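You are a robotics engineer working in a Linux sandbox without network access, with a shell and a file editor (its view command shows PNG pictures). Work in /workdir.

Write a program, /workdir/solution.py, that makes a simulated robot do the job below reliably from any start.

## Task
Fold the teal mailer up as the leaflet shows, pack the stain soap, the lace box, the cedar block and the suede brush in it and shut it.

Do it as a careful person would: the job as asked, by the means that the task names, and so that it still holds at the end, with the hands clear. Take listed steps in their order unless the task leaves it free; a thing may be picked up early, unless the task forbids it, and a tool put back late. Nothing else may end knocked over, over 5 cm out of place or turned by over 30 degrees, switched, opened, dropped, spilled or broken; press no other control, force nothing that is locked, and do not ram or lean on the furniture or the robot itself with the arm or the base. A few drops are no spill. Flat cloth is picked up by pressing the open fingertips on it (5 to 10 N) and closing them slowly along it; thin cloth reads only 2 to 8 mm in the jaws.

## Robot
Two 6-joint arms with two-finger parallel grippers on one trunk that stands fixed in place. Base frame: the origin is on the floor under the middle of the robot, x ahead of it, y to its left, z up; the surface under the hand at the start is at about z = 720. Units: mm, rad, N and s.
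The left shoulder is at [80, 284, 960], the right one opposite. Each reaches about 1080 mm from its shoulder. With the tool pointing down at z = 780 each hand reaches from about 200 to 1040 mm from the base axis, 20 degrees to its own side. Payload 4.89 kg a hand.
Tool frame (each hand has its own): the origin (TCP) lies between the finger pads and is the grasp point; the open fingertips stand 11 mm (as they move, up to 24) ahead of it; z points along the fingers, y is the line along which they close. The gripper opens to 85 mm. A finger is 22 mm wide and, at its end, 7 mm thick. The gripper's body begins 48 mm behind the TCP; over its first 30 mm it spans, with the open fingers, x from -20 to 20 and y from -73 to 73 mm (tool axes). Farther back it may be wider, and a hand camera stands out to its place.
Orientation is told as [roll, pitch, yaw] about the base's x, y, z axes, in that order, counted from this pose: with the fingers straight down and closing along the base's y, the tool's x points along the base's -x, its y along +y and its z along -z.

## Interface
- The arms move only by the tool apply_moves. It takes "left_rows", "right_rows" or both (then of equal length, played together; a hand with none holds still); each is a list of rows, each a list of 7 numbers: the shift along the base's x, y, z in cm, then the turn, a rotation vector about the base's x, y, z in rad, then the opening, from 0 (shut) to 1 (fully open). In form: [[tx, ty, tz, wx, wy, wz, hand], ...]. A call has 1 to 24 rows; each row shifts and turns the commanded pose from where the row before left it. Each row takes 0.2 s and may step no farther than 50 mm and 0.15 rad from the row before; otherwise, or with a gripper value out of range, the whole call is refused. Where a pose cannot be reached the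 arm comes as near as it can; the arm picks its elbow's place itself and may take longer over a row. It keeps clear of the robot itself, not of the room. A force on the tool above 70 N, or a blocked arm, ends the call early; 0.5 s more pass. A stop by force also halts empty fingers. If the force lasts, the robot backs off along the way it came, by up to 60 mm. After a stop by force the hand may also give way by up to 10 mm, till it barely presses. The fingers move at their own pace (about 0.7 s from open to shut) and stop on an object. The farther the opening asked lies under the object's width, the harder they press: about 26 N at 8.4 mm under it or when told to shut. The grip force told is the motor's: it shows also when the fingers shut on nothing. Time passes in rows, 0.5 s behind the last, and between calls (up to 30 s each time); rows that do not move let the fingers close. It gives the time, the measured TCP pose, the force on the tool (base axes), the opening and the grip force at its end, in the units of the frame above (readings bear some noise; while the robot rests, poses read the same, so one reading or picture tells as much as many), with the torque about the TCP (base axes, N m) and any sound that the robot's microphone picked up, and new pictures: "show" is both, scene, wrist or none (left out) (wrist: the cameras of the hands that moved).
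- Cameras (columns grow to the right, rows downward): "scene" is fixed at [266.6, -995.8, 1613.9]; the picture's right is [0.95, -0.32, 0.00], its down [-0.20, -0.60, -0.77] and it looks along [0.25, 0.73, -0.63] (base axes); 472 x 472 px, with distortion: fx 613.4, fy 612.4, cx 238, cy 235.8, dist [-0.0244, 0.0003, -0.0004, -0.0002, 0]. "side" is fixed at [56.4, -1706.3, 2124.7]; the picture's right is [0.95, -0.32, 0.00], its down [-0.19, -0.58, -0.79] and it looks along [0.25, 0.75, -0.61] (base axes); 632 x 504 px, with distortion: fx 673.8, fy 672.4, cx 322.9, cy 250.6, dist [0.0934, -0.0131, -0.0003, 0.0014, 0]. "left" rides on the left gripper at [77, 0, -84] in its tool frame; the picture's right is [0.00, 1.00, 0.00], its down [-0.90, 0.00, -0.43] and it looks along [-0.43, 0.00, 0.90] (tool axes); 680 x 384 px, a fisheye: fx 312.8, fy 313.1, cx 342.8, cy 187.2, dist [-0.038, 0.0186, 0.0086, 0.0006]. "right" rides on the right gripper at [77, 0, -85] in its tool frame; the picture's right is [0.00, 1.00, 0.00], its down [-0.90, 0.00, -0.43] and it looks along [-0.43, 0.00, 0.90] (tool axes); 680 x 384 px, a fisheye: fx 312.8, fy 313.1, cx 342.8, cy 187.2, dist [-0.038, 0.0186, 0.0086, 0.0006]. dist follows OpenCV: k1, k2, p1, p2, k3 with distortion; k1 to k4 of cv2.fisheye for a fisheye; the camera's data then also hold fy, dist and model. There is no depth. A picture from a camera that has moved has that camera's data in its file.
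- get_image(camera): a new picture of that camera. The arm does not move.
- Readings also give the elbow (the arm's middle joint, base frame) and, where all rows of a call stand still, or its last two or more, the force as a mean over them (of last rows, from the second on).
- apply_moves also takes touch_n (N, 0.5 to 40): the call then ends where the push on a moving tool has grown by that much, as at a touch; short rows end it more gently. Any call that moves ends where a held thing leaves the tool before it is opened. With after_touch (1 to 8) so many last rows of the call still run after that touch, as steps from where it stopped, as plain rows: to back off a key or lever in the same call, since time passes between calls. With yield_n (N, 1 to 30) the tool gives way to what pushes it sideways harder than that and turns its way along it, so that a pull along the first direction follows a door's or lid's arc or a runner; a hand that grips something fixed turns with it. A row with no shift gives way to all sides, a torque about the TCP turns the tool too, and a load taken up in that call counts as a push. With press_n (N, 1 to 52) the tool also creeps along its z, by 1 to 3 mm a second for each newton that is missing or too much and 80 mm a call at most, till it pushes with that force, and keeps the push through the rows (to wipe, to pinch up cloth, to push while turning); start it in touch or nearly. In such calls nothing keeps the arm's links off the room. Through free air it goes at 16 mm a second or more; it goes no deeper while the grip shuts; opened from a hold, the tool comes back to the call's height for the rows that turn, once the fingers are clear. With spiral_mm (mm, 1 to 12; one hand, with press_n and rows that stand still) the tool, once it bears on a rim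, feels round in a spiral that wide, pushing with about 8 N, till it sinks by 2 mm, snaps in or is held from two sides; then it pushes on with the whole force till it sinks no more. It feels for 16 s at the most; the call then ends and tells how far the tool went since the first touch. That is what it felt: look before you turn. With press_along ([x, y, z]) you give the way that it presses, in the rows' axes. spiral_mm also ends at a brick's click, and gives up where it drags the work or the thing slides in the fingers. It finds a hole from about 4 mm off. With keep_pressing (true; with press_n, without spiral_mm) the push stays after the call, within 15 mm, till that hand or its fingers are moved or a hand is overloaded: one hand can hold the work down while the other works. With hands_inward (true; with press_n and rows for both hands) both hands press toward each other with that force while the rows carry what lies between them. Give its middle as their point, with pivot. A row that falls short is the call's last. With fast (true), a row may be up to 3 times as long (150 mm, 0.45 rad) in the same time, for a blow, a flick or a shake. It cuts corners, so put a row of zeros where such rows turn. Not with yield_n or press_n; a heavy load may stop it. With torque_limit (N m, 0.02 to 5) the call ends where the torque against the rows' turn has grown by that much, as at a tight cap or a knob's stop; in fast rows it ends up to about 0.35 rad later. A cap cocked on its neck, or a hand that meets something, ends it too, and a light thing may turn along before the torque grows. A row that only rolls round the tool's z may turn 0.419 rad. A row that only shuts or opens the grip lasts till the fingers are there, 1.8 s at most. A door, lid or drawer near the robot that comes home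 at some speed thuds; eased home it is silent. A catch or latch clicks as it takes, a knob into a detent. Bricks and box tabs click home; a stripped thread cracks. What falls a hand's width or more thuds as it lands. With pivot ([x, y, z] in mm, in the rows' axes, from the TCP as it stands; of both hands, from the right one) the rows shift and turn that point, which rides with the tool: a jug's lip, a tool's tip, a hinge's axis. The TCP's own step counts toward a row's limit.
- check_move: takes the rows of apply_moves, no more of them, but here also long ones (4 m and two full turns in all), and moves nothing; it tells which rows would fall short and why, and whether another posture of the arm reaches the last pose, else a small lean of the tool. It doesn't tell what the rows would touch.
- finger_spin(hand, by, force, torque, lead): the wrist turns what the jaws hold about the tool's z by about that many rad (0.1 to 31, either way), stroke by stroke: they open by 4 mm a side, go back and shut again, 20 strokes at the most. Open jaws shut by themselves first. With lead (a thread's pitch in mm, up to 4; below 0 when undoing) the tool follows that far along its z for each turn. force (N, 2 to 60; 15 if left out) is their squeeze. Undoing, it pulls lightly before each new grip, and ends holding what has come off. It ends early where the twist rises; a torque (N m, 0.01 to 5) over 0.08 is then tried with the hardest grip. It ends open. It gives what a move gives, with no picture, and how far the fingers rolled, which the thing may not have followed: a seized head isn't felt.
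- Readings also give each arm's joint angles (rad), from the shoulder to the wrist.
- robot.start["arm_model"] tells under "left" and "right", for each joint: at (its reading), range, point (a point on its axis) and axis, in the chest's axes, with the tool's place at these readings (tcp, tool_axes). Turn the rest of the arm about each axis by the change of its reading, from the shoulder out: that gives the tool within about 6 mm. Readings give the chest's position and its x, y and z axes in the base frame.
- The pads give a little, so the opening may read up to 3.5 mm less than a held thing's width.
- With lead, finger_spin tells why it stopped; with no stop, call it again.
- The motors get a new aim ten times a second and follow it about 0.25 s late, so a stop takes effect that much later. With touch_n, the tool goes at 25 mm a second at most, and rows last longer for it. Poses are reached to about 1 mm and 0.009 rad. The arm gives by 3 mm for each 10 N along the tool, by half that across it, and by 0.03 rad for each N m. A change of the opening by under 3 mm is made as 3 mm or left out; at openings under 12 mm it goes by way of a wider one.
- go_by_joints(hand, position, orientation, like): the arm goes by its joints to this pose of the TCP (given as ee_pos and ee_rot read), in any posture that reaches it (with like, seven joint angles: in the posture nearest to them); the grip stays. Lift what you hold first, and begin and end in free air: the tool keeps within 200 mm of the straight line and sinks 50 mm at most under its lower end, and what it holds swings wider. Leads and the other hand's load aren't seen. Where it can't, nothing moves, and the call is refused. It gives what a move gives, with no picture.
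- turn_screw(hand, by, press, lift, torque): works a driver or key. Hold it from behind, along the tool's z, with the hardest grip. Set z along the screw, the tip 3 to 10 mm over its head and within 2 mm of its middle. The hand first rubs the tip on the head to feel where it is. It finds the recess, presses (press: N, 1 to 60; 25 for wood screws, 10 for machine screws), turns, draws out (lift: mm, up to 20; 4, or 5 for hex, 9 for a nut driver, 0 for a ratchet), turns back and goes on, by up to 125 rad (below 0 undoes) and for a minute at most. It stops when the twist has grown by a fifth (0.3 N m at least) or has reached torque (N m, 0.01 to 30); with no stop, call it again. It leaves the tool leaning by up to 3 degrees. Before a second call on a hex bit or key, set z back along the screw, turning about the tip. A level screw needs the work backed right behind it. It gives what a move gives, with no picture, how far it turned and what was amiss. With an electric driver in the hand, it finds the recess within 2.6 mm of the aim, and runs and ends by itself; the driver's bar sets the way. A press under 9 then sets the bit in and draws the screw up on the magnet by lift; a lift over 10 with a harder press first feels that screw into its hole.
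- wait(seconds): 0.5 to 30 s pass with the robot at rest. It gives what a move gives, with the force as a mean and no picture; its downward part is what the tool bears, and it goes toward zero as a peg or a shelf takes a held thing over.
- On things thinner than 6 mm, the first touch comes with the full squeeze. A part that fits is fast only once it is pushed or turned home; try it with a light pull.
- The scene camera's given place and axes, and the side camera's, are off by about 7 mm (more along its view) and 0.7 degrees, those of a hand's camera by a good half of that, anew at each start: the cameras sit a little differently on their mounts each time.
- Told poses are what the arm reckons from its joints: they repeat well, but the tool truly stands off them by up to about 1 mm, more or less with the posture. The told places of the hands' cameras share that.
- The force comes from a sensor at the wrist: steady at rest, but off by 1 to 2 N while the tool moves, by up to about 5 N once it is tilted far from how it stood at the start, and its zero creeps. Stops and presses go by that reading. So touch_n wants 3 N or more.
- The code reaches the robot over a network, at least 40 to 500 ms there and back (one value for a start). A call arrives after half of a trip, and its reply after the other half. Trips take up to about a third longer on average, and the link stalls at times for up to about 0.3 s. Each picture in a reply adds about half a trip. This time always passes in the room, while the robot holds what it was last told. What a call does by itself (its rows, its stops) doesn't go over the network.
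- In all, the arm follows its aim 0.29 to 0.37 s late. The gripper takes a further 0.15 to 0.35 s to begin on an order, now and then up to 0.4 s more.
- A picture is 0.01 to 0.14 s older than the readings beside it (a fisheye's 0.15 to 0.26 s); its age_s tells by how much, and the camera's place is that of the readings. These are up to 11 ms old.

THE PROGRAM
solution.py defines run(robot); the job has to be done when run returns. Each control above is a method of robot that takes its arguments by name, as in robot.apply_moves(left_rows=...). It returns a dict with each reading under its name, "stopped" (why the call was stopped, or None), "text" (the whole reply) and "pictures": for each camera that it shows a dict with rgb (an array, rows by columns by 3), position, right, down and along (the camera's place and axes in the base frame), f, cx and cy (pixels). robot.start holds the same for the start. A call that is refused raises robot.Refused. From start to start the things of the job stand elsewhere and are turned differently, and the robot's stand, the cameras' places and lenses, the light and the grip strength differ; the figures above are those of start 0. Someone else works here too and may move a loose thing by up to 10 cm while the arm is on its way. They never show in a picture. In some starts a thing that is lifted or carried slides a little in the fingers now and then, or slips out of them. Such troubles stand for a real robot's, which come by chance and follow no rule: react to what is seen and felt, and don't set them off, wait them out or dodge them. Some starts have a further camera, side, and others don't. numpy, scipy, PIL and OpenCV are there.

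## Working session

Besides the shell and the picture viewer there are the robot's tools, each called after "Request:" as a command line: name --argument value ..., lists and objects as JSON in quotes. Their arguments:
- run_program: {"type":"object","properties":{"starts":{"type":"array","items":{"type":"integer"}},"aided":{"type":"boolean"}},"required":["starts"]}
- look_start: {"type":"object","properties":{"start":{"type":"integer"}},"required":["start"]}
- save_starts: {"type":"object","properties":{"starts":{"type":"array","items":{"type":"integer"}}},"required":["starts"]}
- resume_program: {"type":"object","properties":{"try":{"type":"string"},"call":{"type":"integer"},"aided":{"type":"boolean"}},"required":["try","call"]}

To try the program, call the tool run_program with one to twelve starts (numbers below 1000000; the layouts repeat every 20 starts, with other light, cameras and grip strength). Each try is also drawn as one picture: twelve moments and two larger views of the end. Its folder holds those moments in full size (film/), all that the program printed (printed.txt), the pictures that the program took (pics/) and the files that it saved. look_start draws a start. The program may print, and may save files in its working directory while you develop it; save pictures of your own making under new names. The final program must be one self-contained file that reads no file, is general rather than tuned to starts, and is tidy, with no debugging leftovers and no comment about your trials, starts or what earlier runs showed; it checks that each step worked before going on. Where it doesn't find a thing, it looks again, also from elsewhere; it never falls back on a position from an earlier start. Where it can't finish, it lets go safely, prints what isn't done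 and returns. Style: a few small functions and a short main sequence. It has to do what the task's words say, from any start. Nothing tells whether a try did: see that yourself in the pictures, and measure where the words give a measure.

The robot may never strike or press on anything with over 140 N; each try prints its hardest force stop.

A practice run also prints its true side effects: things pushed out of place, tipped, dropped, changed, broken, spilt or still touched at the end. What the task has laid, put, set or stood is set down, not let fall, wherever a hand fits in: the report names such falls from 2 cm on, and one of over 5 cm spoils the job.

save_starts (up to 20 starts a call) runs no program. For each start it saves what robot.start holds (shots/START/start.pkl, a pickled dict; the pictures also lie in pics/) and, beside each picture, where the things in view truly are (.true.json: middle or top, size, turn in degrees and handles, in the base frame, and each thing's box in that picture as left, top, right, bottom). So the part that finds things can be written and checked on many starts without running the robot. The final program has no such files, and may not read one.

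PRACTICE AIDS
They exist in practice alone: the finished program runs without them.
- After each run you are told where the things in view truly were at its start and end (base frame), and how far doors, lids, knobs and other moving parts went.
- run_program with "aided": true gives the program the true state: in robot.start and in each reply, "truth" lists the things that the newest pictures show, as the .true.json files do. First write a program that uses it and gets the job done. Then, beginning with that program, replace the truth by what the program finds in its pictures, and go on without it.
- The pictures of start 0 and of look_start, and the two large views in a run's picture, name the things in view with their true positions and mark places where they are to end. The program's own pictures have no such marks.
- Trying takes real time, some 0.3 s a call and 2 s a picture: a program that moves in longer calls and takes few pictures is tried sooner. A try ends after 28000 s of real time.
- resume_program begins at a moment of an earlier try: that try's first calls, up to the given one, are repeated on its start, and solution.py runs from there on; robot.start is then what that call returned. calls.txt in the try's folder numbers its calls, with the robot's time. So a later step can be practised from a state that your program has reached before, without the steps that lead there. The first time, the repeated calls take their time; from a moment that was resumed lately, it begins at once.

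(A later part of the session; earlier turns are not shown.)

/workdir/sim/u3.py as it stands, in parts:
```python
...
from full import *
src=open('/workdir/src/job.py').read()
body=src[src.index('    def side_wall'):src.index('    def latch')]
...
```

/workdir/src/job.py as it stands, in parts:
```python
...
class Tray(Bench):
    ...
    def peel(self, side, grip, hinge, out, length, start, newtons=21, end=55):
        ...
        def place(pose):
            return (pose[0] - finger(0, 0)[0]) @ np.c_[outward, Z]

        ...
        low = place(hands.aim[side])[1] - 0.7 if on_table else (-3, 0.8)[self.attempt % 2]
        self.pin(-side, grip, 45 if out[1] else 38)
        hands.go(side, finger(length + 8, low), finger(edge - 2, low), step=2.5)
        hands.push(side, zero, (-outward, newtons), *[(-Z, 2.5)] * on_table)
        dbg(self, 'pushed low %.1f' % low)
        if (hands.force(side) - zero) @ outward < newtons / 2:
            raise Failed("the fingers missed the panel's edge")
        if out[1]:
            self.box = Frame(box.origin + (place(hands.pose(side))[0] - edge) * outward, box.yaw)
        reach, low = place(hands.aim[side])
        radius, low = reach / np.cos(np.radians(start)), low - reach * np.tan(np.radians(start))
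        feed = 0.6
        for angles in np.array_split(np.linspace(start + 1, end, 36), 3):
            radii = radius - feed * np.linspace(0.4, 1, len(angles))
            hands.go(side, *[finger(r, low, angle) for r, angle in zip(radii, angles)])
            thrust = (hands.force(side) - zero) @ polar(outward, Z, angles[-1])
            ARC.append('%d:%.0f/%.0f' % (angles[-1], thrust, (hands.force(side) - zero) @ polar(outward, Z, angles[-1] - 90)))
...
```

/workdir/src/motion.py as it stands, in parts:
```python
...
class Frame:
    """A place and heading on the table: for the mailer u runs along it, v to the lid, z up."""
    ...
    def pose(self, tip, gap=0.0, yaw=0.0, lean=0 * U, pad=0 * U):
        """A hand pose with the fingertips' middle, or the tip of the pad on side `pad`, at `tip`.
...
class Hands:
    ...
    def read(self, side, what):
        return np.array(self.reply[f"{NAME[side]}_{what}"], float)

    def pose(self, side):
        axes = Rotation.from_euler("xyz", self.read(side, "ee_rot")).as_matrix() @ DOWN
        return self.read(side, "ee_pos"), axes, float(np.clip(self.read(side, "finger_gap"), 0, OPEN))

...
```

Request:
run_program --starts '[11,2,10,16,7]' --aided true

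```text
start 11: the program ran to its end; ended at 49 s after 31 calls; force stops 0; side effects: parcel is still touched; picture: runs/046_start11/film.png
truly, at the start (base frame, mm): teal mailer middle [416.0, -31.0, 721.0], turned -115.0 degrees; stain soap middle [594.0, 328.0, 738.0], turned 77.0 degrees; teal mailer inside top [420.0, -33.0, 723.0], turned -115.0 degrees; lace box middle [521.0, 341.0, 737.0], turned 71.0 degrees; cedar block middle [452.0, 369.0, 737.0], turned 77.0 degrees; suede brush middle [379.0, 382.0, 737.0], turned 71.0 degrees; goods board middle [487.0, 355.0, 724.0], turned 74.0 degrees; teal mailer back wall middle [498.0, -69.0, 721.0], turned to -0.0 degrees (shut 90.0, open 0.0); teal mailer lid middle [579.0, -107.0, 721.0], turned to 0.0 degrees (shut 90.0, open 0.0); teal mailer left lid wing middle [626.0, -9.0, 721.0], turned to 0.0 degrees (shut 90.0, open 0.0); teal mailer left back ear middle [549.0, 42.0, 721.0], turned to 0.0 degrees (shut 90.0, open 0.0); leaflet middle [800.0, -12.0, 853.0], turned -85.0 degrees; teal mailer tuck flap middle [656.0, -143.0, 721.0], turned to -0.0 degrees (shut 90.0, open 0.0); teal mailer left outer wall middle [471.0, 85.0, 721.0], turned to 0.0 degrees (shut 90.0, open 0.0); teal mailer left wall top middle [484.0, 114.0, 721.0], turned to 0.0 degrees (shut 90.0, open 0.0); teal mailer right lid wing middle [534.0, -206.0, 721.0], turned to 0.0 degrees (shut 90.0, open 0.0)
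truly, at the end (base frame, mm): teal mailer middle [423.0, -33.0, 721.0], turned -115.0 degrees; stain soap middle [594.0, 328.0, 738.0], turned 77.0 degrees; teal mailer inside top [426.0, -35.0, 723.0], turned -115.0 degrees; lace box middle [521.0, 341.0, 737.0], turned 71.0 degrees; cedar block middle [452.0, 369.0, 737.0], turned 77.0 degrees; suede brush middle [379.0, 382.0, 737.0], turned 71.0 degrees; teal mailer back wall middle [505.0, -72.0, 721.0], turned to 0.0 degrees (shut 90.0, open 0.0); teal mailer front wall middle [342.0, 5.0, 730.0], turned to 17.3 degrees (shut 90.0, open 0.0); teal mailer left front ear middle [396.0, 115.0, 730.0], turned to 0.0 degrees (shut 90.0, open 0.0); teal mailer right back ear middle [451.0, -182.0, 722.0], turned to 0.0 degrees (shut 90.0, open 0.0); teal mailer left back ear middle [556.0, 39.0, 722.0], turned to 0.0 degrees (shut 90.0, open 0.0); teal mailer right outer wall middle [368.0, -148.0, 722.0], turned to 0.1 degrees (shut 90.0, open 0.0); teal mailer left outer wall middle [477.0, 82.0, 722.0], turned to 0.0 degrees (shut 90.0, open 0.0); teal mailer lid middle [585.0, -110.0, 722.0], turned to 0.0 degrees (shut 90.0, open 0.0); teal mailer right front ear middle [291.0, -106.0, 730.0], turned to 0.0 degrees (shut 90.0, open 0.0); teal mailer right wall top middle [354.0, -178.0, 722.0], turned to 0.0 degrees (shut 90.0, open 0.0)
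truly, parts that move: teal mailer back wall turns from 90 (shut) to 0 (open) degrees: -0 at the start, -0 to -0 on the way, 0 at the end; teal mailer lid turns from 90 (shut) to 0 (open) degrees: 0 at the start, 0 to 0 on the way, 0 at the end; teal mailer left lid wing turns from 90 (shut) to 0 (open) degrees: 0 at the start, 0 to 0 on the way, 0 at the end; teal mailer left back ear turns from 90 (shut) to 0 (open) degrees: 0 at the start, 0 to 0 on the way, 0 at the end; teal mailer tuck flap turns from 90 (shut) to 0 (open) degrees: -0 at the start, -0 to -0 on the way, -0 at the end; teal mailer left outer wall turns from 90 (shut) to 0 (open) degrees: 0 at the start, 0 to 0 on the way, 0 at the end; teal mailer left wall top turns from 90 (shut) to 0 (open) degrees: 0 at the start, 0 to 0 on the way, -0 at the end; teal mailer right lid wing turns from 90 (shut) to 0 (open) degrees: 0 at the start, 0 to 0 on the way, 0 at the end

start 2: the program ran to its end; ended at 54 s after 30 calls; force stops 0; side effects: parcel is still touched; picture: runs/046_start2/film.png
truly, at the start (base frame, mm): teal mailer middle [335.0, -191.0, 721.0], turned -124.0 degrees; stain soap middle [435.0, 159.0, 738.0], turned 39.0 degrees; teal mailer inside top [338.0, -193.0, 723.0], turned -124.0 degrees; lace box middle [385.0, 214.0, 737.0], turned 33.0 degrees; cedar block middle [347.0, 279.0, 737.0], turned 39.0 degrees; suede brush middle [298.0, 334.0, 737.0], turned 33.0 degrees; leaflet middle [758.0, -92.0, 853.0], turned -103.0 degrees; teal mailer left lid wing middle [546.0, -202.0, 721.0], turned to 0.0 degrees (shut 90.0, open 0.0); teal mailer left back ear middle [477.0, -139.0, 721.0], turned to 0.0 degrees (shut 90.0, open 0.0); teal mailer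 tuck flap middle [555.0, -338.0, 721.0], turned to -0.0 degrees (shut 90.0, open 0.0); teal mailer lid middle [484.0, -291.0, 721.0], turned to 0.0 degrees (shut 90.0, open 0.0); teal mailer left inner wall middle [442.0, -32.0, 721.0], turned to 0.0 degrees (shut 90.0, open 0.0); teal mailer left wall top middle [424.0, -58.0, 721.0], turned to 0.0 degrees (shut 90.0, open 0.0); teal mailer left outer wall middle [406.0, -85.0, 721.0], turned to 0.0 degrees (shut 90.0, open 0.0); teal mailer back wall middle [410.0, -242.0, 721.0], turned to -0.0 degrees (shut 90.0, open 0.0); teal mailer right lid wing middle [425.0, -382.0, 721.0], turned to 0.0 degrees (shut 90.0, open 0.0)
truly, at the end (base frame, mm): teal mailer middle [339.0, -194.0, 721.0], turned -124.0 degrees; stain soap middle [435.0, 159.0, 738.0], turned 39.0 degrees; teal mailer inside top [343.0, -196.0, 723.0], turned -124.0 degrees; lace box middle [385.0, 214.0, 737.0], turned 33.0 degrees; cedar block middle [347.0, 279.0, 737.0], turned 39.0 degrees; suede brush middle [298.0, 334.0, 737.0], turned 33.0 degrees; teal mailer back wall middle [414.0, -244.0, 722.0], turned to 0.0 degrees (shut 90.0, open 0.0); teal mailer front wall middle [266.0, -144.0, 731.0], turned to 20.1 degrees (shut 90.0, open 0.0); teal mailer left front ear middle [336.0, -43.0, 731.0], turned to 0.0 degrees (shut 90.0, open 0.0); teal mailer right back ear middle [345.0, -345.0, 722.0], turned to 0.1 degrees (shut 90.0, open 0.0); teal mailer left back ear middle [482.0, -142.0, 722.0], turned to 0.0 degrees (shut 90.0, open 0.0); teal mailer right outer wall middle [268.0, -299.0, 722.0], turned to 0.1 degrees (shut 90.0, open 0.0); teal mailer left outer wall middle [411.0, -88.0, 722.0], turned to 0.1 degrees (shut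 90.0, open 0.0); teal mailer lid middle [488.0, -294.0, 722.0], turned to -0.0 degrees (shut 90.0, open 0.0); teal mailer right front ear middle [198.0, -246.0, 731.0], turned to 0.0 degrees (shut 90.0, open 0.0); teal mailer right wall top middle [250.0, -326.0, 722.0], turned to -0.0 degrees (shut 90.0, open 0.0)
truly, parts that move: teal mailer left lid wing turns from 90 (shut) to 0 (open) degrees: 0 at the start, 0 to 0 on the way, 0 at the end; teal mailer left back ear turns from 90 (shut) to 0 (open) degrees: 0 at the start, 0 to 0 on the way, 0 at the end; teal mailer tuck flap turns from 90 (shut) to 0 (open) degrees: -0 at the start, -0 to -0 on the way, -0 at the end; teal mailer lid turns from 90 (shut) to 0 (open) degrees: 0 at the start, 0 to 0 on the way, -0 at the end; teal mailer left inner wall turns from 90 (shut) to 0 (open) degrees: 0 at the start, 0 to 0 on the way, 0 at the end; teal mailer left wall top turns from 90 (shut) to 0 (open) degrees: 0 at the start, 0 to 0 on the way, 0 at the end; teal mailer left outer wall turns from 90 (shut) to 0 (open) degrees: 0 at the start, 0 to 0.1 on the way, 0.1 at the end; teal mailer back wall turns from 90 (shut) to 0 (open) degrees: -0 at the start, -0 to -0 on the way, 0 at the end

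start 10: the program ran to its end; ended at 50 s after 28 calls; force stops 0; side effects: parcel is still touched; picture: runs/046_start10/film.png
truly, at the start (base frame, mm): teal mailer middle [391.0, -76.0, 721.0], turned -119.0 degrees; stain soap middle [406.0, 249.0, 738.0], turned 22.0 degrees; teal mailer inside top [395.0, -78.0, 723.0], turned -119.0 degrees; lace box middle [375.0, 317.0, 737.0], turned 16.0 degrees; cedar block middle [359.0, 390.0, 737.0], turned 22.0 degrees; suede brush middle [328.0, 457.0, 737.0], turned 16.0 degrees; teal mailer left back ear middle [528.0, -11.0, 721.0], turned to 0.0 degrees (shut 90.0, open 0.0); teal mailer left lid wing middle [602.0, -67.0, 721.0], turned to 0.0 degrees (shut 90.0, open 0.0); leaflet middle [789.0, -69.0, 853.0], turned -88.0 degrees; teal mailer back wall middle [471.0, -119.0, 721.0], turned to -0.0 degrees (shut 90.0, open 0.0); teal mailer left outer wall middle [452.0, 36.0, 721.0], turned to 0.0 degrees (shut 90.0, open 0.0); teal mailer lid middle [549.0, -161.0, 721.0], turned to -0.0 degrees (shut 90.0, open 0.0); teal mailer left wall top middle [468.0, 65.0, 721.0], turned to 0.0 degrees (shut 90.0, open 0.0); goods board middle [367.0, 353.0, 724.0], turned 19.0 degrees; teal mailer left inner wall middle [483.0, 93.0, 721.0], turned to 0.0 degrees (shut 90.0, open 0.0); teal mailer tuck flap middle [624.0, -202.0, 721.0], turned to -0.0 degrees (shut 90.0, open 0.0)
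truly, at the end (base frame, mm): teal mailer middle [396.0, -78.0, 721.0], turned -119.0 degrees; stain soap middle [406.0, 249.0, 738.0], turned 22.0 degrees; teal mailer inside top [400.0, -79.0, 723.0], turned -119.0 degrees; lace box middle [375.0, 317.0, 737.0], turned 16.0 degrees; cedar block middle [359.0, 390.0, 737.0], turned 22.0 degrees; suede brush middle [328.0, 457.0, 737.0], turned 16.0 degrees; teal mailer back wall middle [476.0, -121.0, 722.0], turned to 0.0 degrees (shut 90.0, open 0.0); teal mailer front wall middle [319.0, -35.0, 731.0], turned to 19.0 degrees (shut 90.0, open 0.0); teal mailer left front ear middle [378.0, 72.0, 731.0], turned to 0.0 degrees (shut 90.0, open 0.0); teal mailer right back ear middle [416.0, -228.0, 722.0], turned to 0.1 degrees (shut 90.0, open 0.0); teal mailer left back ear middle [533.0, -13.0, 722.0], turned to 0.0 degrees (shut 90.0, open 0.0); teal mailer right outer wall middle [335.0, -189.0, 722.0], turned to 0.1 degrees (shut 90.0, open 0.0); teal mailer left outer wall middle [458.0, 34.0, 722.0], turned to 0.1 degrees (shut 90.0, open 0.0); teal mailer lid middle [554.0, -164.0, 722.0], turned to -0.0 degrees (shut 90.0, open 0.0); teal mailer right front ear middle [261.0, -143.0, 731.0], turned to 0.0 degrees (shut 90.0, open 0.0); teal mailer right wall top middle [319.0, -218.0, 722.0], turned to -0.0 degrees (shut 90.0, open 0.0)
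truly, parts that move: teal mailer left back ear turns from 90 (shut) to 0 (open) degrees: 0 at the start, 0 to 0 on the way, 0 at the end; teal mailer left lid wing turns from 90 (shut) to 0 (open) degrees: 0 at the start, 0 to 0 on the way, 0 at the end; teal mailer back wall turns from 90 (shut) to 0 (open) degrees: -0 at the start, -0 to -0 on the way, 0 at the end; teal mailer left outer wall turns from 90 (shut) to 0 (open) degrees: 0 at the start, 0 to 0.1 on the way, 0.1 at the end; teal mailer lid turns from 90 (shut) to 0 (open) degrees: -0 at the start, -0 to -0 on the way, -0 at the end; teal mailer left wall top turns from 90 (shut) to 0 (open) degrees: 0 at the start, 0 to 0 on the way, -0 at the end; teal mailer left inner wall turns from 90 (shut) to 0 (open) degrees: 0 at the start, 0 to 0 on the way, 0 at the end; teal mailer tuck flap turns from 90 (shut) to 0 (open) degrees: -0 at the start, -0 to -0 on the way, -0 at the end

start 16: the program ran to its end; ended at 67 s after 35 calls; force stops 0; side effects: parcel is still touched; picture: runs/046_start16/film.png
truly, at the start (base frame, mm): teal mailer middle [565.0, 46.0, 721.0], turned -81.0 degrees; stain soap middle [596.0, 380.0, 738.0], turned -105.0 degrees; teal mailer inside top [569.0, 46.0, 723.0], turned -81.0 degrees; lace box middle [669.0, 364.0, 737.0], turned -111.0 degrees; cedar block middle [737.0, 334.0, 737.0], turned -105.0 degrees; suede brush middle [810.0, 318.0, 737.0], turned -111.0 degrees; teal mailer right back ear middle [672.0, -62.0, 721.0], turned to 0.0 degrees (shut 90.0, open 0.0); teal mailer right outer wall middle [585.0, -80.0, 721.0], turned to 0.0 degrees (shut 90.0, open 0.0); teal mailer right wall top middle [590.0, -112.0, 721.0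], turned to 0.0 degrees (shut 90.0, open 0.0); teal mailer right inner wall middle [595.0, -144.0, 721.0], turned to 0.0 degrees (shut 90.0, open 0.0); teal mailer right lid wing middle [761.0, -34.0, 721.0], turned to 0.0 degrees (shut 90.0, open 0.0); teal mailer right front ear middle [496.0, -89.0, 721.0], turned to -0.0 degrees (shut 90.0, open 0.0); teal mailer back wall middle [655.0, 59.0, 721.0], turned to -0.0 degrees (shut 90.0, open 0.0); goods board middle [703.0, 349.0, 724.0], turned -108.0 degrees; teal mailer lid middle [743.0, 73.0, 721.0], turned to 0.0 degrees (shut 90.0, open 0.0); teal mailer front wall middle [476.0, 32.0, 721.0], turned to 0.0 degrees (shut 90.0, open 0.0)
truly, at the end (base frame, mm): teal mailer middle [578.0, 47.0, 721.0], turned -82.0 degrees; stain soap middle [596.0, 380.0, 738.0], turned -105.0 degrees; teal mailer inside top [582.0, 48.0, 723.0], turned -82.0 degrees; lace box middle [669.0, 364.0, 737.0], turned -111.0 degrees; cedar block middle [737.0, 334.0, 737.0], turned -105.0 degrees; suede brush middle [810.0, 318.0, 737.0], turned -111.0 degrees; teal mailer back wall middle [668.0, 60.0, 722.0], turned to 0.0 degrees (shut 90.0, open 0.0); teal mailer front wall middle [489.0, 35.0, 729.0], turned to 14.5 degrees (shut 90.0, open 0.0); teal mailer left front ear middle [473.0, 156.0, 728.0], turned to 0.0 degrees (shut 90.0, open 0.0); teal mailer right outer wall middle [595.0, -79.0, 722.0], turned to 0.1 degrees (shut 90.0, open 0.0); teal mailer left outer wall middle [560.0, 174.0, 722.0], turned to 0.1 degrees (shut 90.0, open 0.0); teal mailer right back ear middle [683.0, -61.0, 722.0], turned to 0.1 degrees (shut 90.0, open 0.0); teal mailer left back ear middle [649.0, 181.0, 722.0], turned to 0.1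 degrees (shut 90.0, open 0.0); teal mailer lid middle [755.0, 72.0, 722.0], turned to -0.0 degrees (shut 90.0, open 0.0); teal mailer right front ear middle [507.0, -86.0, 728.0], turned to 0.0 degrees (shut 90.0, open 0.0); teal mailer right wall top middle [600.0, -111.0, 722.0], turned to 0.0 degrees (shut 90.0, open 0.0)
truly, parts that move: teal mailer right back ear turns from 90 (shut) to 0 (open) degrees: 0 at the start, 0 to 0.1 on the way, 0.1 at the end; teal mailer right outer wall turns from 90 (shut) to 0 (open) degrees: 0 at the start, 0 to 0.1 on the way, 0.1 at the end; teal mailer right wall top turns from 90 (shut) to 0 (open) degrees: 0 at the start, 0 to 0 on the way, 0 at the end; teal mailer right inner wall turns from 90 (shut) to 0 (open) degrees: 0 at the start, 0 to 0 on the way, 0 at the end; teal mailer right lid wing turns from 90 (shut) to 0 (open) degrees: 0 at the start, 0 to 0 on the way, 0 at the end; teal mailer right front ear turns from 90 (shut) to 0 (open) degrees: -0 at the start, -0 to -0 on the way, 0 at the end; teal mailer back wall turns from 90 (shut) to 0 (open) degrees: -0 at the start, -0 to -0 on the way, 0 at the end; teal mailer lid turns from 90 (shut) to 0 (open) degrees: 0 at the start, 0 to 0 on the way, -0 at the end

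start 7: the program ran to its end; ended at 56 s after 31 calls; force stops 0; side effects: parcel is still touched; picture: runs/046_start7/film.png
truly, at the start (base frame, mm): teal mailer middle [464.0, 8.0, 721.0], turned -87.0 degrees; stain soap middle [722.0, 366.0, 738.0], turned 76.0 degrees; teal mailer inside top [468.0, 9.0, 723.0], turned -87.0 degrees; lace box middle [649.0, 380.0, 737.0], turned 70.0 degrees; cedar block middle [580.0, 409.0, 737.0], turned 76.0 degrees; suede brush middle [507.0, 423.0, 737.0], turned 70.0 degrees; teal mailer back wall middle [555.0, 13.0, 721.0], turned to -0.0 degrees (shut 90.0, open 0.0); teal mailer lid middle [643.0, 18.0, 721.0], turned to -0.0 degrees (shut 90.0, open 0.0); teal mailer right back ear middle [560.0, -109.0, 721.0], turned to 0.0 degrees (shut 90.0, open 0.0); teal mailer right lid wing middle [651.0, -90.0, 721.0], turned to 0.0 degrees (shut 90.0, open 0.0); goods board middle [614.0, 395.0, 724.0], turned 73.0 degrees; teal mailer left back ear middle [546.0, 135.0, 721.0], turned to 0.0 degrees (shut 90.0, open 0.0); teal mailer right outer wall middle [471.0, -119.0, 721.0], turned to 0.0 degrees (shut 90.0, open 0.0); teal mailer left lid wing middle [638.0, 127.0, 721.0], turned to 0.0 degrees (shut 90.0, open 0.0); teal mailer tuck flap middle [728.0, 23.0, 721.0], turned to -0.0 degrees (shut 90.0, open 0.0); teal mailer left outer wall middle [457.0, 136.0, 721.0], turned to 0.0 degrees (shut 90.0, open 0.0)
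truly, at the end (base frame, mm): teal mailer middle [471.0, 9.0, 721.0], turned -87.0 degrees; stain soap middle [722.0, 366.0, 738.0], turned 76.0 degrees; teal mailer inside top [475.0, 9.0, 723.0], turned -87.0 degrees; lace box middle [649.0, 380.0, 737.0], turned 70.0 degrees; cedar block middle [580.0, 409.0, 737.0], turned 76.0 degrees; suede brush middle [507.0, 423.0, 737.0], turned 70.0 degrees; teal mailer back wall middle [562.0, 14.0, 722.0], turned to 0.0 degrees (shut 90.0, open 0.0); teal mailer front wall middle [384.0, 5.0, 733.0], turned to 23.3 degrees (shut 90.0, open 0.0); teal mailer left front ear middle [378.0, 127.0, 732.0], turned to 0.0 degrees (shut 90.0, open 0.0); teal mailer right outer wall middle [478.0, -118.0, 722.0], turned to 0.1 degrees (shut 90.0, open 0.0); teal mailer right back ear middle [567.0, -109.0, 722.0], turned to 0.1 degrees (shut 90.0, open 0.0); teal mailer left outer wall middle [465.0, 136.0, 722.0], turned to 0.1 degrees (shut 90.0, open 0.0); teal mailer left back ear middle [554.0, 136.0, 722.0], turned to 0.1 degrees (shut 90.0, open 0.0); teal mailer lid middle [651.0, 18.0, 722.0], turned to -0.0 degrees (shut 90.0, open 0.0); teal mailer right front ear middle [391.0, -117.0, 732.0], turned to 0.0 degrees (shut 90.0, open 0.0); teal mailer right wall top middle [479.0, -151.0, 722.0], turned to -0.0 degrees (shut 90.0, open 0.0)
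truly, parts that move: teal mailer back wall turns from 90 (shut) to 0 (open) degrees: -0 at the start, -0 to -0 on the way, 0 at the end; teal mailer lid turns from 90 (shut) to 0 (open) degrees: -0 at the start, -0 to -0 on the way, -0 at the end; teal mailer right back ear turns from 90 (shut) to 0 (open) degrees: 0 at the start, 0 to 0.1 on the way, 0.1 at the end; teal mailer right lid wing turns from 90 (shut) to 0 (open) degrees: 0 at the start, 0 to 0 on the way, 0 at the end; teal mailer left back ear turns from 90 (shut) to 0 (open) degrees: 0 at the start, 0 to 0.1 on the way, 0.1 at the end; teal mailer right outer wall turns from 90 (shut) to 0 (open) degrees: 0 at the start, 0 to 0.1 on the way, 0.1 at the end; teal mailer left lid wing turns from 90 (shut) to 0 (open) degrees: 0 at the start, 0 to 0 on the way, 0 at the end; teal mailer tuck flap turns from 90 (shut) to 0 (open) degrees: -0 at the start, -0 to -0 on the way, -0 at the end
```

```bash
cd /workdir && G='pushed|peeled|FAILED' W=150 ./lg 046
```

```text
== 046_start10
 pushed low -0.6 t=38 |l [-21 -127 1] F[-3 -20 3] g0 |r [-10 40 7] F[5 1 42] g21 
 peeled t=50 |l [-21 -140 39] F[0 1 0] g0 |r [-10 37 7] F[7 5 41] g21 17:18/7 36:21/10 55:31/11
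== 046_start11
 pushed low -0.6 t=38 |l [-22 -125 0] F[0 -20 4] g0 |r [-9 40 6] F[4 3 40] g22 
 peeled t=49 |l [-21 -143 38] F[1 0 0] g0 |r [-10 36 6] F[4 5 39] g22 17:20/7 36:23/11 55:33/13
== 046_start16
 pushed low -0.4 t=55 |l [-22 -120 1] F[-2 -21 1] g0 |r [-9 43 7] F[4 2 40] g22 
 peeled t=67 |l [-21 -149 39] F[0 0 0] g0 |r [-9 32 6] F[2 6 39] g23 17:18/6 36:23/11 55:31/15
== 046_start2
 pushed low -0.3 t=42 |l [-21 -127 1] F[-1 -21 4] g0 |r [-9 40 7] F[4 0 41] g21 
 peeled t=54 |l [-21 -141 38] F[0 1 0] g0 |r [-9 38 7] F[4 2 40] g22 17:19/7 36:24/9 55:30/9
== 046_start7
 pushed low -0.9 t=44 |l [-22 -126 0] F[-2 -19 2] g0 |r [-10 42 7] F[2 -1 43] g21 
 peeled t=56 |l [-20 -142 39] F[0 0 0] g0 |r [-10 37 7] F[1 3 42] g22 17:18/7 36:22/10 55:7/4
```

```bash
cd /workdir && python3 - <<'E'
s=open('src/job.py').read()
s=s.replace("            self.box = Frame(box.origin + (place(hands.pose(side))[0] - edge) * outward, box.yaw)","            box = self.box = Frame(box.origin + (place(hands.pose(side))[0] - edge) * outward, box.yaw)")
open('src/job.py','w').write(s)
E
./mk f1
```

```text
(no output)
```

Request:
run_program --starts '[3,5,8,12,13,17]' --aided true

```text
start 3: the program ran to its end; ended at 782 s after 416 calls; force stops 0; side effects: none; picture: runs/047_start3/film.png
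truly, at the start (base frame, mm): teal mailer middle [408.0, -33.0, 721.0], turned -117.0 degrees; stain soap middle [382.0, 301.0, 738.0], turned -2.0 degrees; teal mailer inside top [411.0, -35.0, 723.0], turned -117.0 degrees; lace box middle [381.0, 375.0, 737.0], turned -8.0 degrees; cedar block middle [396.0, 448.0, 737.0], turned -2.0 degrees; suede brush middle [395.0, 522.0, 737.0], turned -8.0 degrees; goods board middle [388.0, 412.0, 724.0], turned -5.0 degrees; teal mailer left back ear middle [543.0, 34.0, 721.0], turned to 0.0 degrees (shut 90.0, open 0.0); teal mailer left lid wing middle [618.0, -20.0, 721.0], turned to 0.0 degrees (shut 90.0, open 0.0); leaflet middle [793.0, -45.0, 853.0], turned -91.0 degrees; teal mailer left outer wall middle [467.0, 80.0, 721.0], turned to 0.0 degrees (shut 90.0, open 0.0); teal mailer left wall top middle [481.0, 109.0, 721.0], turned to 0.0 degrees (shut 90.0, open 0.0); teal mailer left inner wall middle [496.0, 137.0, 721.0], turned to 0.0 degrees (shut 90.0, open 0.0); teal mailer back wall middle [488.0, -75.0, 721.0], turned to -0.0 degrees (shut 90.0, open 0.0); teal mailer lid middle [567.0, -116.0, 721.0], turned to 0.0 degrees (shut 90.0, open 0.0); teal mailer left front ear middle [385.0, 116.0, 721.0], turned to -0.0 degrees (shut 90.0, open 0.0)
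truly, at the end (base frame, mm): teal mailer middle [482.0, -82.0, 721.0], turned -91.0 degrees; stain soap middle [515.0, -41.0, 732.0], turned -91.0 degrees; teal mailer inside top [486.0, -83.0, 723.0], turned -91.0 degrees; lace box middle [515.0, -122.0, 731.0], turned -91.0 degrees; teal mailer right wall top middle [480.0, -178.0, 780.0], turned to 79.9 degrees (shut 90.0, open 0.0); teal mailer left wall top middle [483.0, 13.0, 780.0], turned to 90.4 degrees (shut 90.0, open 0.0); teal mailer left front ear middle [449.0, 13.0, 750.0], turned to 89.5 degrees (shut 90.0, open 0.0); teal mailer right front ear middle [445.0, -177.0, 750.0], turned to 89.5 degrees (shut 90.0, open 0.0); teal mailer right lid wing middle [479.0, -167.0, 759.0], turned to 96.1 degrees (shut 90.0, open 0.0); teal mailer left lid wing middle [482.0, 2.0, 759.0], turned to 97.2 degrees (shut 90.0, open 0.0); teal mailer right outer wall middle [480.0, -181.0, 751.0], turned to 89.6 degrees (shut 90.0, open 0.0); teal mailer left outer wall middle [483.0, 16.0, 751.0], turned to 89.5 degrees (shut 90.0, open 0.0); teal mailer right inner wall middle [480.0, -174.0, 752.0], turned to 99.3 degrees (shut 90.0, open 0.0); teal mailer left inner wall middle [483.0, 9.0, 751.0], turned to 88.9 degrees (shut 90.0, open 0.0); teal mailer right back ear middle [513.0, -178.0, 749.0], turned to 89.6 degrees (shut 90.0, open 0.0); teal mailer left back ear middle [517.0, 12.0, 749.0], turned to 89.5 degrees (shut 90.0, open 0.0)
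truly, parts that move: teal mailer left back ear turns from 90 (shut) to 0 (open) degrees: 0 at the start, -2.6 to 155.8 on the way, 89.5 at the end; teal mailer left lid wing turns from 90 (shut) to 0 (open) degrees: 0 at the start, 0 to 169.1 on the way, 97.2 at the end; teal mailer left outer wall turns from 90 (shut) to 0 (open) degrees: 0 at the start, 0 to 90.4 on the way, 89.5 at the end; teal mailer left wall top turns from 90 (shut) to 0 (open) degrees: 0 at the start, -0.4 to 91.8 on the way, 90.4 at the end; teal mailer left inner wall turns from 90 (shut) to 0 (open) degrees: 0 at the start, 0 to 128.1 on the way, 88.9 at the end; teal mailer back wall turns from 90 (shut) to 0 (open) degrees: -0 at the start, -0 to 136.2 on the way, 91.2 at the end; teal mailer lid turns from 90 (shut) to 0 (open) degrees: 0 at the start, -35.4 to 88.6 on the way, 88.4 at the end; teal mailer left front ear turns from 90 (shut) to 0 (open) degrees: -0 at the start, -0 to 158.8 on the way, 89.5 at the end
The mailer is folded, packed and shut.

start 5: the program ran to its end; ended at 890 s after 452 calls; force stops 0; side effects: none; picture: runs/047_start5/film.png
truly, at the start (base frame, mm): teal mailer middle [391.0, -86.0, 721.0], turned -97.0 degrees; stain soap middle [704.0, 389.0, 738.0], turned 135.0 degrees; teal mailer inside top [395.0, -86.0, 723.0], turned -97.0 degrees; lace box middle [655.0, 334.0, 737.0], turned 129.0 degrees; cedar block middle [594.0, 290.0, 737.0], turned 135.0 degrees; suede brush middle [545.0, 235.0, 737.0], turned 129.0 degrees; teal mailer lid middle [570.0, -107.0, 721.0], turned to -0.0 degrees (shut 90.0, open 0.0); teal mailer back wall middle [481.0, -97.0, 721.0], turned to -0.0 degrees (shut 90.0, open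 0.0); teal mailer tuck flap middle [654.0, -117.0, 721.0], turned to -0.0 degrees (shut 90.0, open 0.0); teal mailer right lid wing middle [558.0, -215.0, 721.0], turned to 0.0 degrees (shut 90.0, open 0.0); teal mailer left lid wing middle [584.0, 0.0, 721.0], turned to 0.0 degrees (shut 90.0, open 0.0); teal mailer right back ear middle [465.0, -218.0, 721.0], turned to 0.0 degrees (shut 90.0, open 0.0); goods board middle [624.0, 312.0, 724.0], turned 132.0 degrees; teal mailer left back ear middle [494.0, 25.0, 721.0], turned to 0.0 degrees (shut 90.0, open 0.0); teal mailer right outer wall middle [376.0, -212.0, 721.0], turned to 0.0 degrees (shut 90.0, open 0.0); teal mailer left outer wall middle [406.0, 41.0, 721.0], turned to 0.0 degrees (shut 90.0, open 0.0)
truly, at the end (base frame, mm): teal mailer middle [518.0, -132.0, 721.0], turned -91.0 degrees; stain soap middle [552.0, -88.0, 732.0], turned 89.0 degrees; teal mailer inside top [521.0, -132.0, 723.0], turned -91.0 degrees; lace box middle [550.0, -172.0, 731.0], turned 90.0 degrees; cedar block middle [492.0, -172.0, 731.0], turned 88.0 degrees; suede brush middle [495.0, -90.0, 731.0], turned 88.0 degrees; teal mailer right wall top middle [515.0, -227.0, 780.0], turned to 83.4 degrees (shut 90.0, open 0.0); teal mailer left wall top middle [520.0, -37.0, 779.0], turned to 91.1 degrees (shut 90.0, open 0.0); teal mailer left front ear middle [485.0, -36.0, 750.0], turned to 89.5 degrees (shut 90.0, open 0.0); teal mailer right front ear middle [481.0, -226.0, 750.0], turned to 89.5 degrees (shut 90.0, open 0.0); teal mailer left lid wing middle [519.0, -47.0, 756.0], turned to 95.4 degrees (shut 90.0, open 0.0); teal mailer right lid wing middle [515.0, -216.0, 756.0], turned to 97.1 degrees (shut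 90.0, open 0.0); teal mailer right outer wall middle [515.0, -231.0, 751.0], turned to 89.6 degrees (shut 90.0, open 0.0); teal mailer left outer wall middle [520.0, -34.0, 751.0], turned to 89.5 degrees (shut 90.0, open 0.0); teal mailer right inner wall middle [515.0, -223.0, 752.0], turned to 95.9 degrees (shut 90.0, open 0.0); teal mailer left inner wall middle [520.0, -41.0, 751.0], turned to 88.2 degrees (shut 90.0, open 0.0)
truly, parts that move: teal mailer lid turns from 90 (shut) to 0 (open) degrees: -0 at the start, -37.3 to 91 on the way, 90.9 at the end; teal mailer back wall turns from 90 (shut) to 0 (open) degrees: -0 at the start, -0 to 138.2 on the way, 91.3 at the end; teal mailer tuck flap turns from 90 (shut) to 0 (open) degrees: -0 at the start, -0 to 113.2 on the way, 88.7 at the end; teal mailer right lid wing turns from 90 (shut) to 0 (open) degrees: 0 at the start, 0 to 169.4 on the way, 97.1 at the end; teal mailer left lid wing turns from 90 (shut) to 0 (open) degrees: 0 at the start, 0 to 168.6 on the way, 95.4 at the end; teal mailer right back ear turns from 90 (shut) to 0 (open) degrees: 0 at the start, -5.6 to 156.3 on the way, 89.6 at the end; teal mailer left back ear turns from 90 (shut) to 0 (open) degrees: 0 at the start, -5.6 to 155.2 on the way, 89.5 at the end; teal mailer right outer wall turns from 90 (shut) to 0 (open) degrees: 0 at the start, 0 to 90.5 on the way, 89.6 at the end
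front_wall: the panel slipped off the fingers
front_wall: the panel slipped off the fingers
The mailer is folded, packed and shut.

start 8: the program ran to its end; ended at 816 s after 413 calls; force stops 0; side effects: none; picture: runs/047_start8/film.png
truly, at the start (base frame, mm): teal mailer middle [457.0, -100.0, 721.0], turned -94.0 degrees; stain soap middle [612.0, 290.0, 738.0], turned 107.0 degrees; teal mailer inside top [461.0, -100.0, 723.0], turned -94.0 degrees; lace box middle [542.0, 265.0, 737.0], turned 101.0 degrees; cedar block middle [468.0, 255.0, 737.0], turned 107.0 degrees; suede brush middle [398.0, 230.0, 737.0], turned 101.0 degrees; teal mailer lid middle [636.0, -113.0, 721.0], turned to 0.0 degrees (shut 90.0, open 0.0); teal mailer back wall middle [547.0, -106.0, 721.0], turned to -0.0 degrees (shut 90.0, open 0.0); teal mailer right lid wing middle [629.0, -221.0, 721.0], turned to 0.0 degrees (shut 90.0, open 0.0); teal mailer left lid wing middle [645.0, -5.0, 721.0], turned to 0.0 degrees (shut 90.0, open 0.0); teal mailer tuck flap middle [721.0, -119.0, 721.0], turned to -0.0 degrees (shut 90.0, open 0.0); teal mailer right back ear middle [537.0, -228.0, 721.0], turned to 0.0 degrees (shut 90.0, open 0.0); teal mailer left back ear middle [555.0, 16.0, 721.0], turned to 0.0 degrees (shut 90.0, open 0.0); goods board middle [505.0, 260.0, 724.0], turned 104.0 degrees; leaflet middle [877.0, -135.0, 853.0], turned -82.0 degrees; teal mailer right outer wall middle [448.0, -227.0, 721.0], turned to 0.0 degrees (shut 90.0, open 0.0)
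truly, at the end (base frame, mm): teal mailer middle [551.0, -141.0, 721.0], turned -92.0 degrees; teal mailer inside top [555.0, -141.0, 723.0], turned -92.0 degrees; lace box middle [576.0, -180.0, 731.0], turned 88.0 degrees; cedar block middle [521.0, -179.0, 731.0], turned 87.0 degrees; suede brush middle [527.0, -99.0, 731.0], turned 88.0 degrees; teal mailer right wall top middle [547.0, -236.0, 780.0], turned to 80.1 degrees (shut 90.0, open 0.0); teal mailer left wall top middle [554.0, -46.0, 780.0], turned to 81.6 degrees (shut 90.0, open 0.0); teal mailer left front ear middle [519.0, -45.0, 750.0], turned to 89.5 degrees (shut 90.0, open 0.0); teal mailer right front ear middle [513.0, -235.0, 750.0], turned to 89.5 degrees (shut 90.0, open 0.0); teal mailer right lid wing middle [548.0, -225.0, 756.0], turned to 96.8 degrees (shut 90.0, open 0.0); teal mailer right outer wall middle [547.0, -239.0, 751.0], turned to 89.6 degrees (shut 90.0, open 0.0); teal mailer left lid wing middle [553.0, -56.0, 756.0], turned to 94.5 degrees (shut 90.0, open 0.0); teal mailer right inner wall middle [548.0, -232.0, 752.0], turned to 99.1 degrees (shut 90.0, open 0.0); teal mailer left outer wall middle [554.0, -42.0, 751.0], turned to 89.6 degrees (shut 90.0, open 0.0); teal mailer left inner wall middle [554.0, -49.0, 752.0], turned to 97.6 degrees (shut 90.0, open 0.0); teal mailer right back ear middle [581.0, -237.0, 749.0], turned to 89.6 degrees (shut 90.0, open 0.0)
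truly, parts that move: teal mailer lid turns from 90 (shut) to 0 (open) degrees: 0 at the start, -37.7 to 91.1 on the way, 90.9 at the end; teal mailer back wall turns from 90 (shut) to 0 (open) degrees: -0 at the start, -0 to 138 on the way, 91.3 at the end; teal mailer right lid wing turns from 90 (shut) to 0 (open) degrees: 0 at the start, 0 to 169.2 on the way, 96.8 at the end; teal mailer left lid wing turns from 90 (shut) to 0 (open) degrees: 0 at the start, -0.4 to 166.4 on the way, 94.5 at the end; teal mailer tuck flap turns from 90 (shut) to 0 (open) degrees: -0 at the start, -0 to 113.7 on the way, 88.7 at the end; teal mailer right back ear turns from 90 (shut) to 0 (open) degrees: 0 at the start, -5.2 to 156.3 on the way, 89.6 at the end; teal mailer left back ear turns from 90 (shut) to 0 (open) degrees: 0 at the start, -5.2 to 158.7 on the way, 89.5 at the end; teal mailer right outer wall turns from 90 (shut) to 0 (open) degrees: 0 at the start, 0 to 90.5 on the way, 89.6 at the end
The mailer is folded, packed and shut.

start 12: the program ran to its end; ended at 739 s after 410 calls; force stops 0; side effects: none; picture: runs/047_start12/film.png
truly, at the start (base frame, mm): teal mailer middle [397.0, -54.0, 721.0], turned -118.0 degrees; stain soap middle [408.0, 275.0, 738.0], turned -77.0 degrees; teal mailer inside top [401.0, -56.0, 723.0], turned -118.0 degrees; lace box middle [479.0, 297.0, 737.0], turned -83.0 degrees; cedar block middle [553.0, 302.0, 737.0], turned -77.0 degrees; suede brush middle [624.0, 323.0, 737.0], turned -83.0 degrees; teal mailer left back ear middle [533.0, 13.0, 721.0], turned to 0.0 degrees (shut 90.0, open 0.0); teal mailer left lid wing middle [608.0, -42.0, 721.0], turned to 0.0 degrees (shut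 90.0, open 0.0); teal mailer back wall middle [478.0, -96.0, 721.0], turned to -0.0 degrees (shut 90.0, open 0.0); teal mailer left outer wall middle [456.0, 59.0, 721.0], turned to 0.0 degrees (shut 90.0, open 0.0); teal mailer lid middle [556.0, -137.0, 721.0], turned to -0.0 degrees (shut 90.0, open 0.0); teal mailer left wall top middle [471.0, 87.0, 721.0], turned to 0.0 degrees (shut 90.0, open 0.0); leaflet middle [806.0, -69.0, 853.0], turned -88.0 degrees; teal mailer left inner wall middle [486.0, 116.0, 721.0], turned to 0.0 degrees (shut 90.0, open 0.0); teal mailer tuck flap middle [632.0, -177.0, 721.0], turned to -0.0 degrees (shut 90.0, open 0.0); goods board middle [516.0, 299.0, 724.0], turned -80.0 degrees
truly, at the end (base frame, mm): teal mailer middle [490.0, -105.0, 721.0], turned -91.0 degrees; stain soap middle [519.0, -64.0, 732.0], turned -92.0 degrees; teal mailer inside top [494.0, -105.0, 723.0], turned -91.0 degrees; lace box middle [523.0, -147.0, 731.0], turned -90.0 degrees; cedar block middle [462.0, -147.0, 731.0], turned -92.0 degrees; suede brush middle [464.0, -65.0, 731.0], turned -92.0 degrees; teal mailer left wall top middle [492.0, -10.0, 780.0], turned to 84.7 degrees (shut 90.0, open 0.0); teal mailer right wall top middle [487.0, -200.0, 780.0], turned to 81.3 degrees (shut 90.0, open 0.0); teal mailer left front ear middle [457.0, -9.0, 750.0], turned to 89.5 degrees (shut 90.0, open 0.0); teal mailer right front ear middle [453.0, -199.0, 750.0], turned to 89.5 degrees (shut 90.0, open 0.0); teal mailer left lid wing middle [491.0, -20.0, 756.0], turned to 95.5 degrees (shut 90.0, open 0.0); teal mailer left outer wall middle [492.0, -6.0, 751.0], turned to 89.5 degrees (shut 90.0, open 0.0); teal mailer left inner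 wall middle [492.0, -14.0, 752.0], turned to 94.5 degrees (shut 90.0, open 0.0); teal mailer right lid wing middle [487.0, -190.0, 756.0], turned to 94.6 degrees (shut 90.0, open 0.0); teal mailer right outer wall middle [487.0, -203.0, 751.0], turned to 89.6 degrees (shut 90.0, open 0.0); teal mailer right inner wall middle [487.0, -196.0, 752.0], turned to 97.9 degrees (shut 90.0, open 0.0)
truly, parts that move: teal mailer left back ear turns from 90 (shut) to 0 (open) degrees: 0 at the start, -5.6 to 157.3 on the way, 89.5 at the end; teal mailer left lid wing turns from 90 (shut) to 0 (open) degrees: 0 at the start, 0 to 167.9 on the way, 95.5 at the end; teal mailer back wall turns from 90 (shut) to 0 (open) degrees: -0 at the start, -0 to 138.2 on the way, 91.2 at the end; teal mailer left outer wall turns from 90 (shut) to 0 (open) degrees: 0 at the start, 0 to 90.5 on the way, 89.5 at the end; teal mailer lid turns from 90 (shut) to 0 (open) degrees: -0 at the start, -36.1 to 91 on the way, 91 at the end; teal mailer left wall top turns from 90 (shut) to 0 (open) degrees: 0 at the start, -0.4 to 85 on the way, 84.7 at the end; teal mailer left inner wall turns from 90 (shut) to 0 (open) degrees: 0 at the start, 0 to 129.5 on the way, 94.5 at the end; teal mailer tuck flap turns from 90 (shut) to 0 (open) degrees: -0 at the start, -0 to 112.4 on the way, 88.6 at the end
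The mailer is folded, packed and shut.

start 13: the program ran to its end; ended at 773 s after 456 calls; force stops 0; side effects: none; picture: runs/047_start13/film.png
truly, at the start (base frame, mm): teal mailer middle [578.0, -114.0, 721.0], turned -118.0 degrees; stain soap middle [527.0, 296.0, 738.0], turned -85.0 degrees; teal mailer inside top [582.0, -116.0, 723.0], turned -118.0 degrees; lace box middle [601.0, 307.0, 737.0], turned -91.0 degrees; cedar block middle [675.0, 302.0, 737.0], turned -85.0 degrees; suede brush middle [749.0, 313.0, 737.0], turned -91.0 degrees; teal mailer lid middle [737.0, -197.0, 721.0], turned to 0.0 degrees (shut 90.0, open 0.0); teal mailer back wall middle [659.0, -156.0, 721.0], turned to -0.0 degrees (shut 90.0, open 0.0); teal mailer right lid wing middle [688.0, -294.0, 721.0], turned to 0.0 degrees (shut 90.0, open 0.0); teal mailer tuck flap middle [813.0, -237.0, 721.0], turned to -0.0 degrees (shut 90.0, open 0.0); teal mailer left lid wing middle [789.0, -102.0, 721.0], turned to 0.0 degrees (shut 90.0, open 0.0); teal mailer right back ear middle [601.0, -264.0, 721.0], turned to 0.0 degrees (shut 90.0, open 0.0); teal mailer left back ear middle [714.0, -47.0, 721.0], turned to 0.0 degrees (shut 90.0, open 0.0); leaflet middle [958.0, -92.0, 853.0], turned -88.0 degrees; teal mailer right outer wall middle [519.0, -227.0, 721.0], turned to 0.0 degrees (shut 90.0, open 0.0); goods board middle [638.0, 305.0, 724.0], turned -88.0 degrees
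truly, at the end (base frame, mm): teal mailer middle [554.0, -85.0, 721.0], turned -92.0 degrees; stain soap middle [586.0, -46.0, 732.0], turned -92.0 degrees; teal mailer inside top [558.0, -85.0, 723.0], turned -92.0 degrees; lace box middle [582.0, -127.0, 731.0], turned -93.0 degrees; cedar block middle [524.0, -126.0, 731.0], turned -94.0 degrees; suede brush middle [530.0, -45.0, 731.0], turned -92.0 degrees; teal mailer right wall top middle [550.0, -180.0, 780.0], turned to 79.2 degrees (shut 90.0, open 0.0); teal mailer left wall top middle [557.0, 10.0, 780.0], turned to 83.6 degrees (shut 90.0, open 0.0); teal mailer left front ear middle [523.0, 11.0, 750.0], turned to 89.5 degrees (shut 90.0, open 0.0); teal mailer right front ear middle [516.0, -179.0, 750.0], turned to 89.5 degrees (shut 90.0, open 0.0); teal mailer left lid wing middle [557.0, 0.0, 756.0], turned to 95.1 degrees (shut 90.0, open 0.0); teal mailer right lid wing middle [550.0, -170.0, 756.0], turned to 94.6 degrees (shut 90.0, open 0.0); teal mailer right outer wall middle [550.0, -183.0, 751.0], turned to 89.6 degrees (shut 90.0, open 0.0); teal mailer left outer wall middle [557.0, 14.0, 751.0], turned to 89.6 degrees (shut 90.0, open 0.0); teal mailer right inner wall middle [550.0, -176.0, 752.0], turned to 99.9 degrees (shut 90.0, open 0.0); teal mailer left inner wall middle [557.0, 6.0, 752.0], turned to 95.6 degrees (shut 90.0, open 0.0)
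truly, parts that move: teal mailer lid turns from 90 (shut) to 0 (open) degrees: 0 at the start, -35.9 to 91.2 on the way, 90.9 at the end; teal mailer back wall turns from 90 (shut) to 0 (open) degrees: -0 at the start, -0 to 137.8 on the way, 91.3 at the end; teal mailer right lid wing turns from 90 (shut) to 0 (open) degrees: 0 at the start, 0 to 167.6 on the way, 94.6 at the end; teal mailer tuck flap turns from 90 (shut) to 0 (open) degrees: -0 at the start, -0 to 112.4 on the way, 88.7 at the end; teal mailer left lid wing turns from 90 (shut) to 0 (open) degrees: 0 at the start, -0.5 to 166.8 on the way, 95.1 at the end; teal mailer right back ear turns from 90 (shut) to 0 (open) degrees: 0 at the start, -4.9 to 155.4 on the way, 89.6 at the end; teal mailer left back ear turns from 90 (shut) to 0 (open) degrees: 0 at the start, -4.9 to 157.6 on the way, 89.5 at the end; teal mailer right outer wall turns from 90 (shut) to 0 (open) degrees: 0 at the start, 0 to 90.5 on the way, 89.6 at the end
front_wall: the panel slipped off the fingers
The mailer is folded, packed and shut.

start 17: the program ran to its end; ended at 745 s after 428 calls; force stops 0; side effects: none; picture: runs/047_start17/film.png
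truly, at the start (base frame, mm): teal mailer middle [501.0, -99.0, 721.0], turned -118.0 degrees; stain soap middle [447.0, 331.0, 738.0], turned -100.0 degrees; teal mailer inside top [504.0, -101.0, 723.0], turned -118.0 degrees; lace box middle [521.0, 322.0, 737.0], turned -106.0 degrees; cedar block middle [592.0, 298.0, 737.0], turned -100.0 degrees; suede brush middle [666.0, 290.0, 737.0], turned -106.0 degrees; teal mailer back wall middle [581.0, -142.0, 721.0], turned to -0.0 degrees (shut 90.0, open 0.0); teal mailer lid middle [659.0, -184.0, 721.0], turned to -0.0 degrees (shut 90.0, open 0.0); teal mailer left back ear middle [638.0, -34.0, 721.0], turned to 0.0 degrees (shut 90.0, open 0.0); teal mailer left lid wing middle [712.0, -89.0, 721.0], turned to 0.0 degrees (shut 90.0, open 0.0); teal mailer right back ear middle [521.0, -249.0, 721.0], turned to 0.0 degrees (shut 90.0, open 0.0); teal mailer left outer wall middle [562.0, 13.0, 721.0], turned to 0.0 degrees (shut 90.0, open 0.0); teal mailer right lid wing middle [609.0, -280.0, 721.0], turned to 0.0 degrees (shut 90.0, open 0.0); teal mailer right outer wall middle [440.0, -211.0, 721.0], turned to 0.0 degrees (shut 90.0, open 0.0); teal mailer left wall top middle [577.0, 42.0, 721.0], turned to 0.0 degrees (shut 90.0, open 0.0); teal mailer front wall middle [422.0, -56.0, 721.0], turned to 0.0 degrees (shut 90.0, open 0.0)
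truly, at the end (base frame, mm): teal mailer middle [548.0, -83.0, 721.0], turned -91.0 degrees; stain soap middle [579.0, -41.0, 732.0], turned -90.0 degrees; teal mailer inside top [552.0, -83.0, 723.0], turned -91.0 degrees; lace box middle [578.0, -124.0, 731.0], turned -90.0 degrees; cedar block middle [518.0, -123.0, 731.0], turned -92.0 degrees; suede brush middle [523.0, -44.0, 731.0], turned -92.0 degrees; teal mailer right wall top middle [546.0, -178.0, 780.0], turned to 79.2 degrees (shut 90.0, open 0.0); teal mailer left wall top middle [550.0, 13.0, 780.0], turned to 90.1 degrees (shut 90.0, open 0.0); teal mailer left front ear middle [516.0, 13.0, 750.0], turned to 89.5 degrees (shut 90.0, open 0.0); teal mailer right front ear middle [511.0, -177.0, 750.0], turned to 89.5 degrees (shut 90.0, open 0.0); teal mailer left lid wing middle [550.0, 3.0, 756.0], turned to 93.3 degrees (shut 90.0, open 0.0); teal mailer right lid wing middle [546.0, -168.0, 756.0], turned to 94.8 degrees (shut 90.0, open 0.0); teal mailer right outer wall middle [546.0, -181.0, 751.0], turned to 89.6 degrees (shut 90.0, open 0.0); teal mailer left outer wall middle [550.0, 16.0, 751.0], turned to 89.5 degrees (shut 90.0, open 0.0); teal mailer right inner wall middle [546.0, -174.0, 752.0], turned to 100.0 degrees (shut 90.0, open 0.0); teal mailer left inner wall middle [550.0, 9.0, 751.0], turned to 89.2 degrees (shut 90.0, open 0.0)
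truly, parts that move: teal mailer back wall turns from 90 (shut) to 0 (open) degrees: -0 at the start, -0 to 138.9 on the way, 91.3 at the end; teal mailer lid turns from 90 (shut) to 0 (open) degrees: -0 at the start, -37.5 to 91 on the way, 90.9 at the end; teal mailer left back ear turns from 90 (shut) to 0 (open) degrees: 0 at the start, -6.6 to 154.4 on the way, 89.5 at the end; teal mailer left lid wing turns from 90 (shut) to 0 (open) degrees: 0 at the start, 0 to 165.1 on the way, 93.3 at the end; teal mailer right back ear turns from 90 (shut) to 0 (open) degrees: 0 at the start, -6.6 to 156 on the way, 89.6 at the end; teal mailer left outer wall turns from 90 (shut) to 0 (open) degrees: 0 at the start, 0 to 90.4 on the way, 89.5 at the end; teal mailer right lid wing turns from 90 (shut) to 0 (open) degrees: 0 at the start, 0 to 168.1 on the way, 94.8 at the end; teal mailer right outer wall turns from 90 (shut) to 0 (open) degrees: 0 at the start, 0 to 90.5 on the way, 89.6 at the end
The mailer is folded, packed and shut.
```

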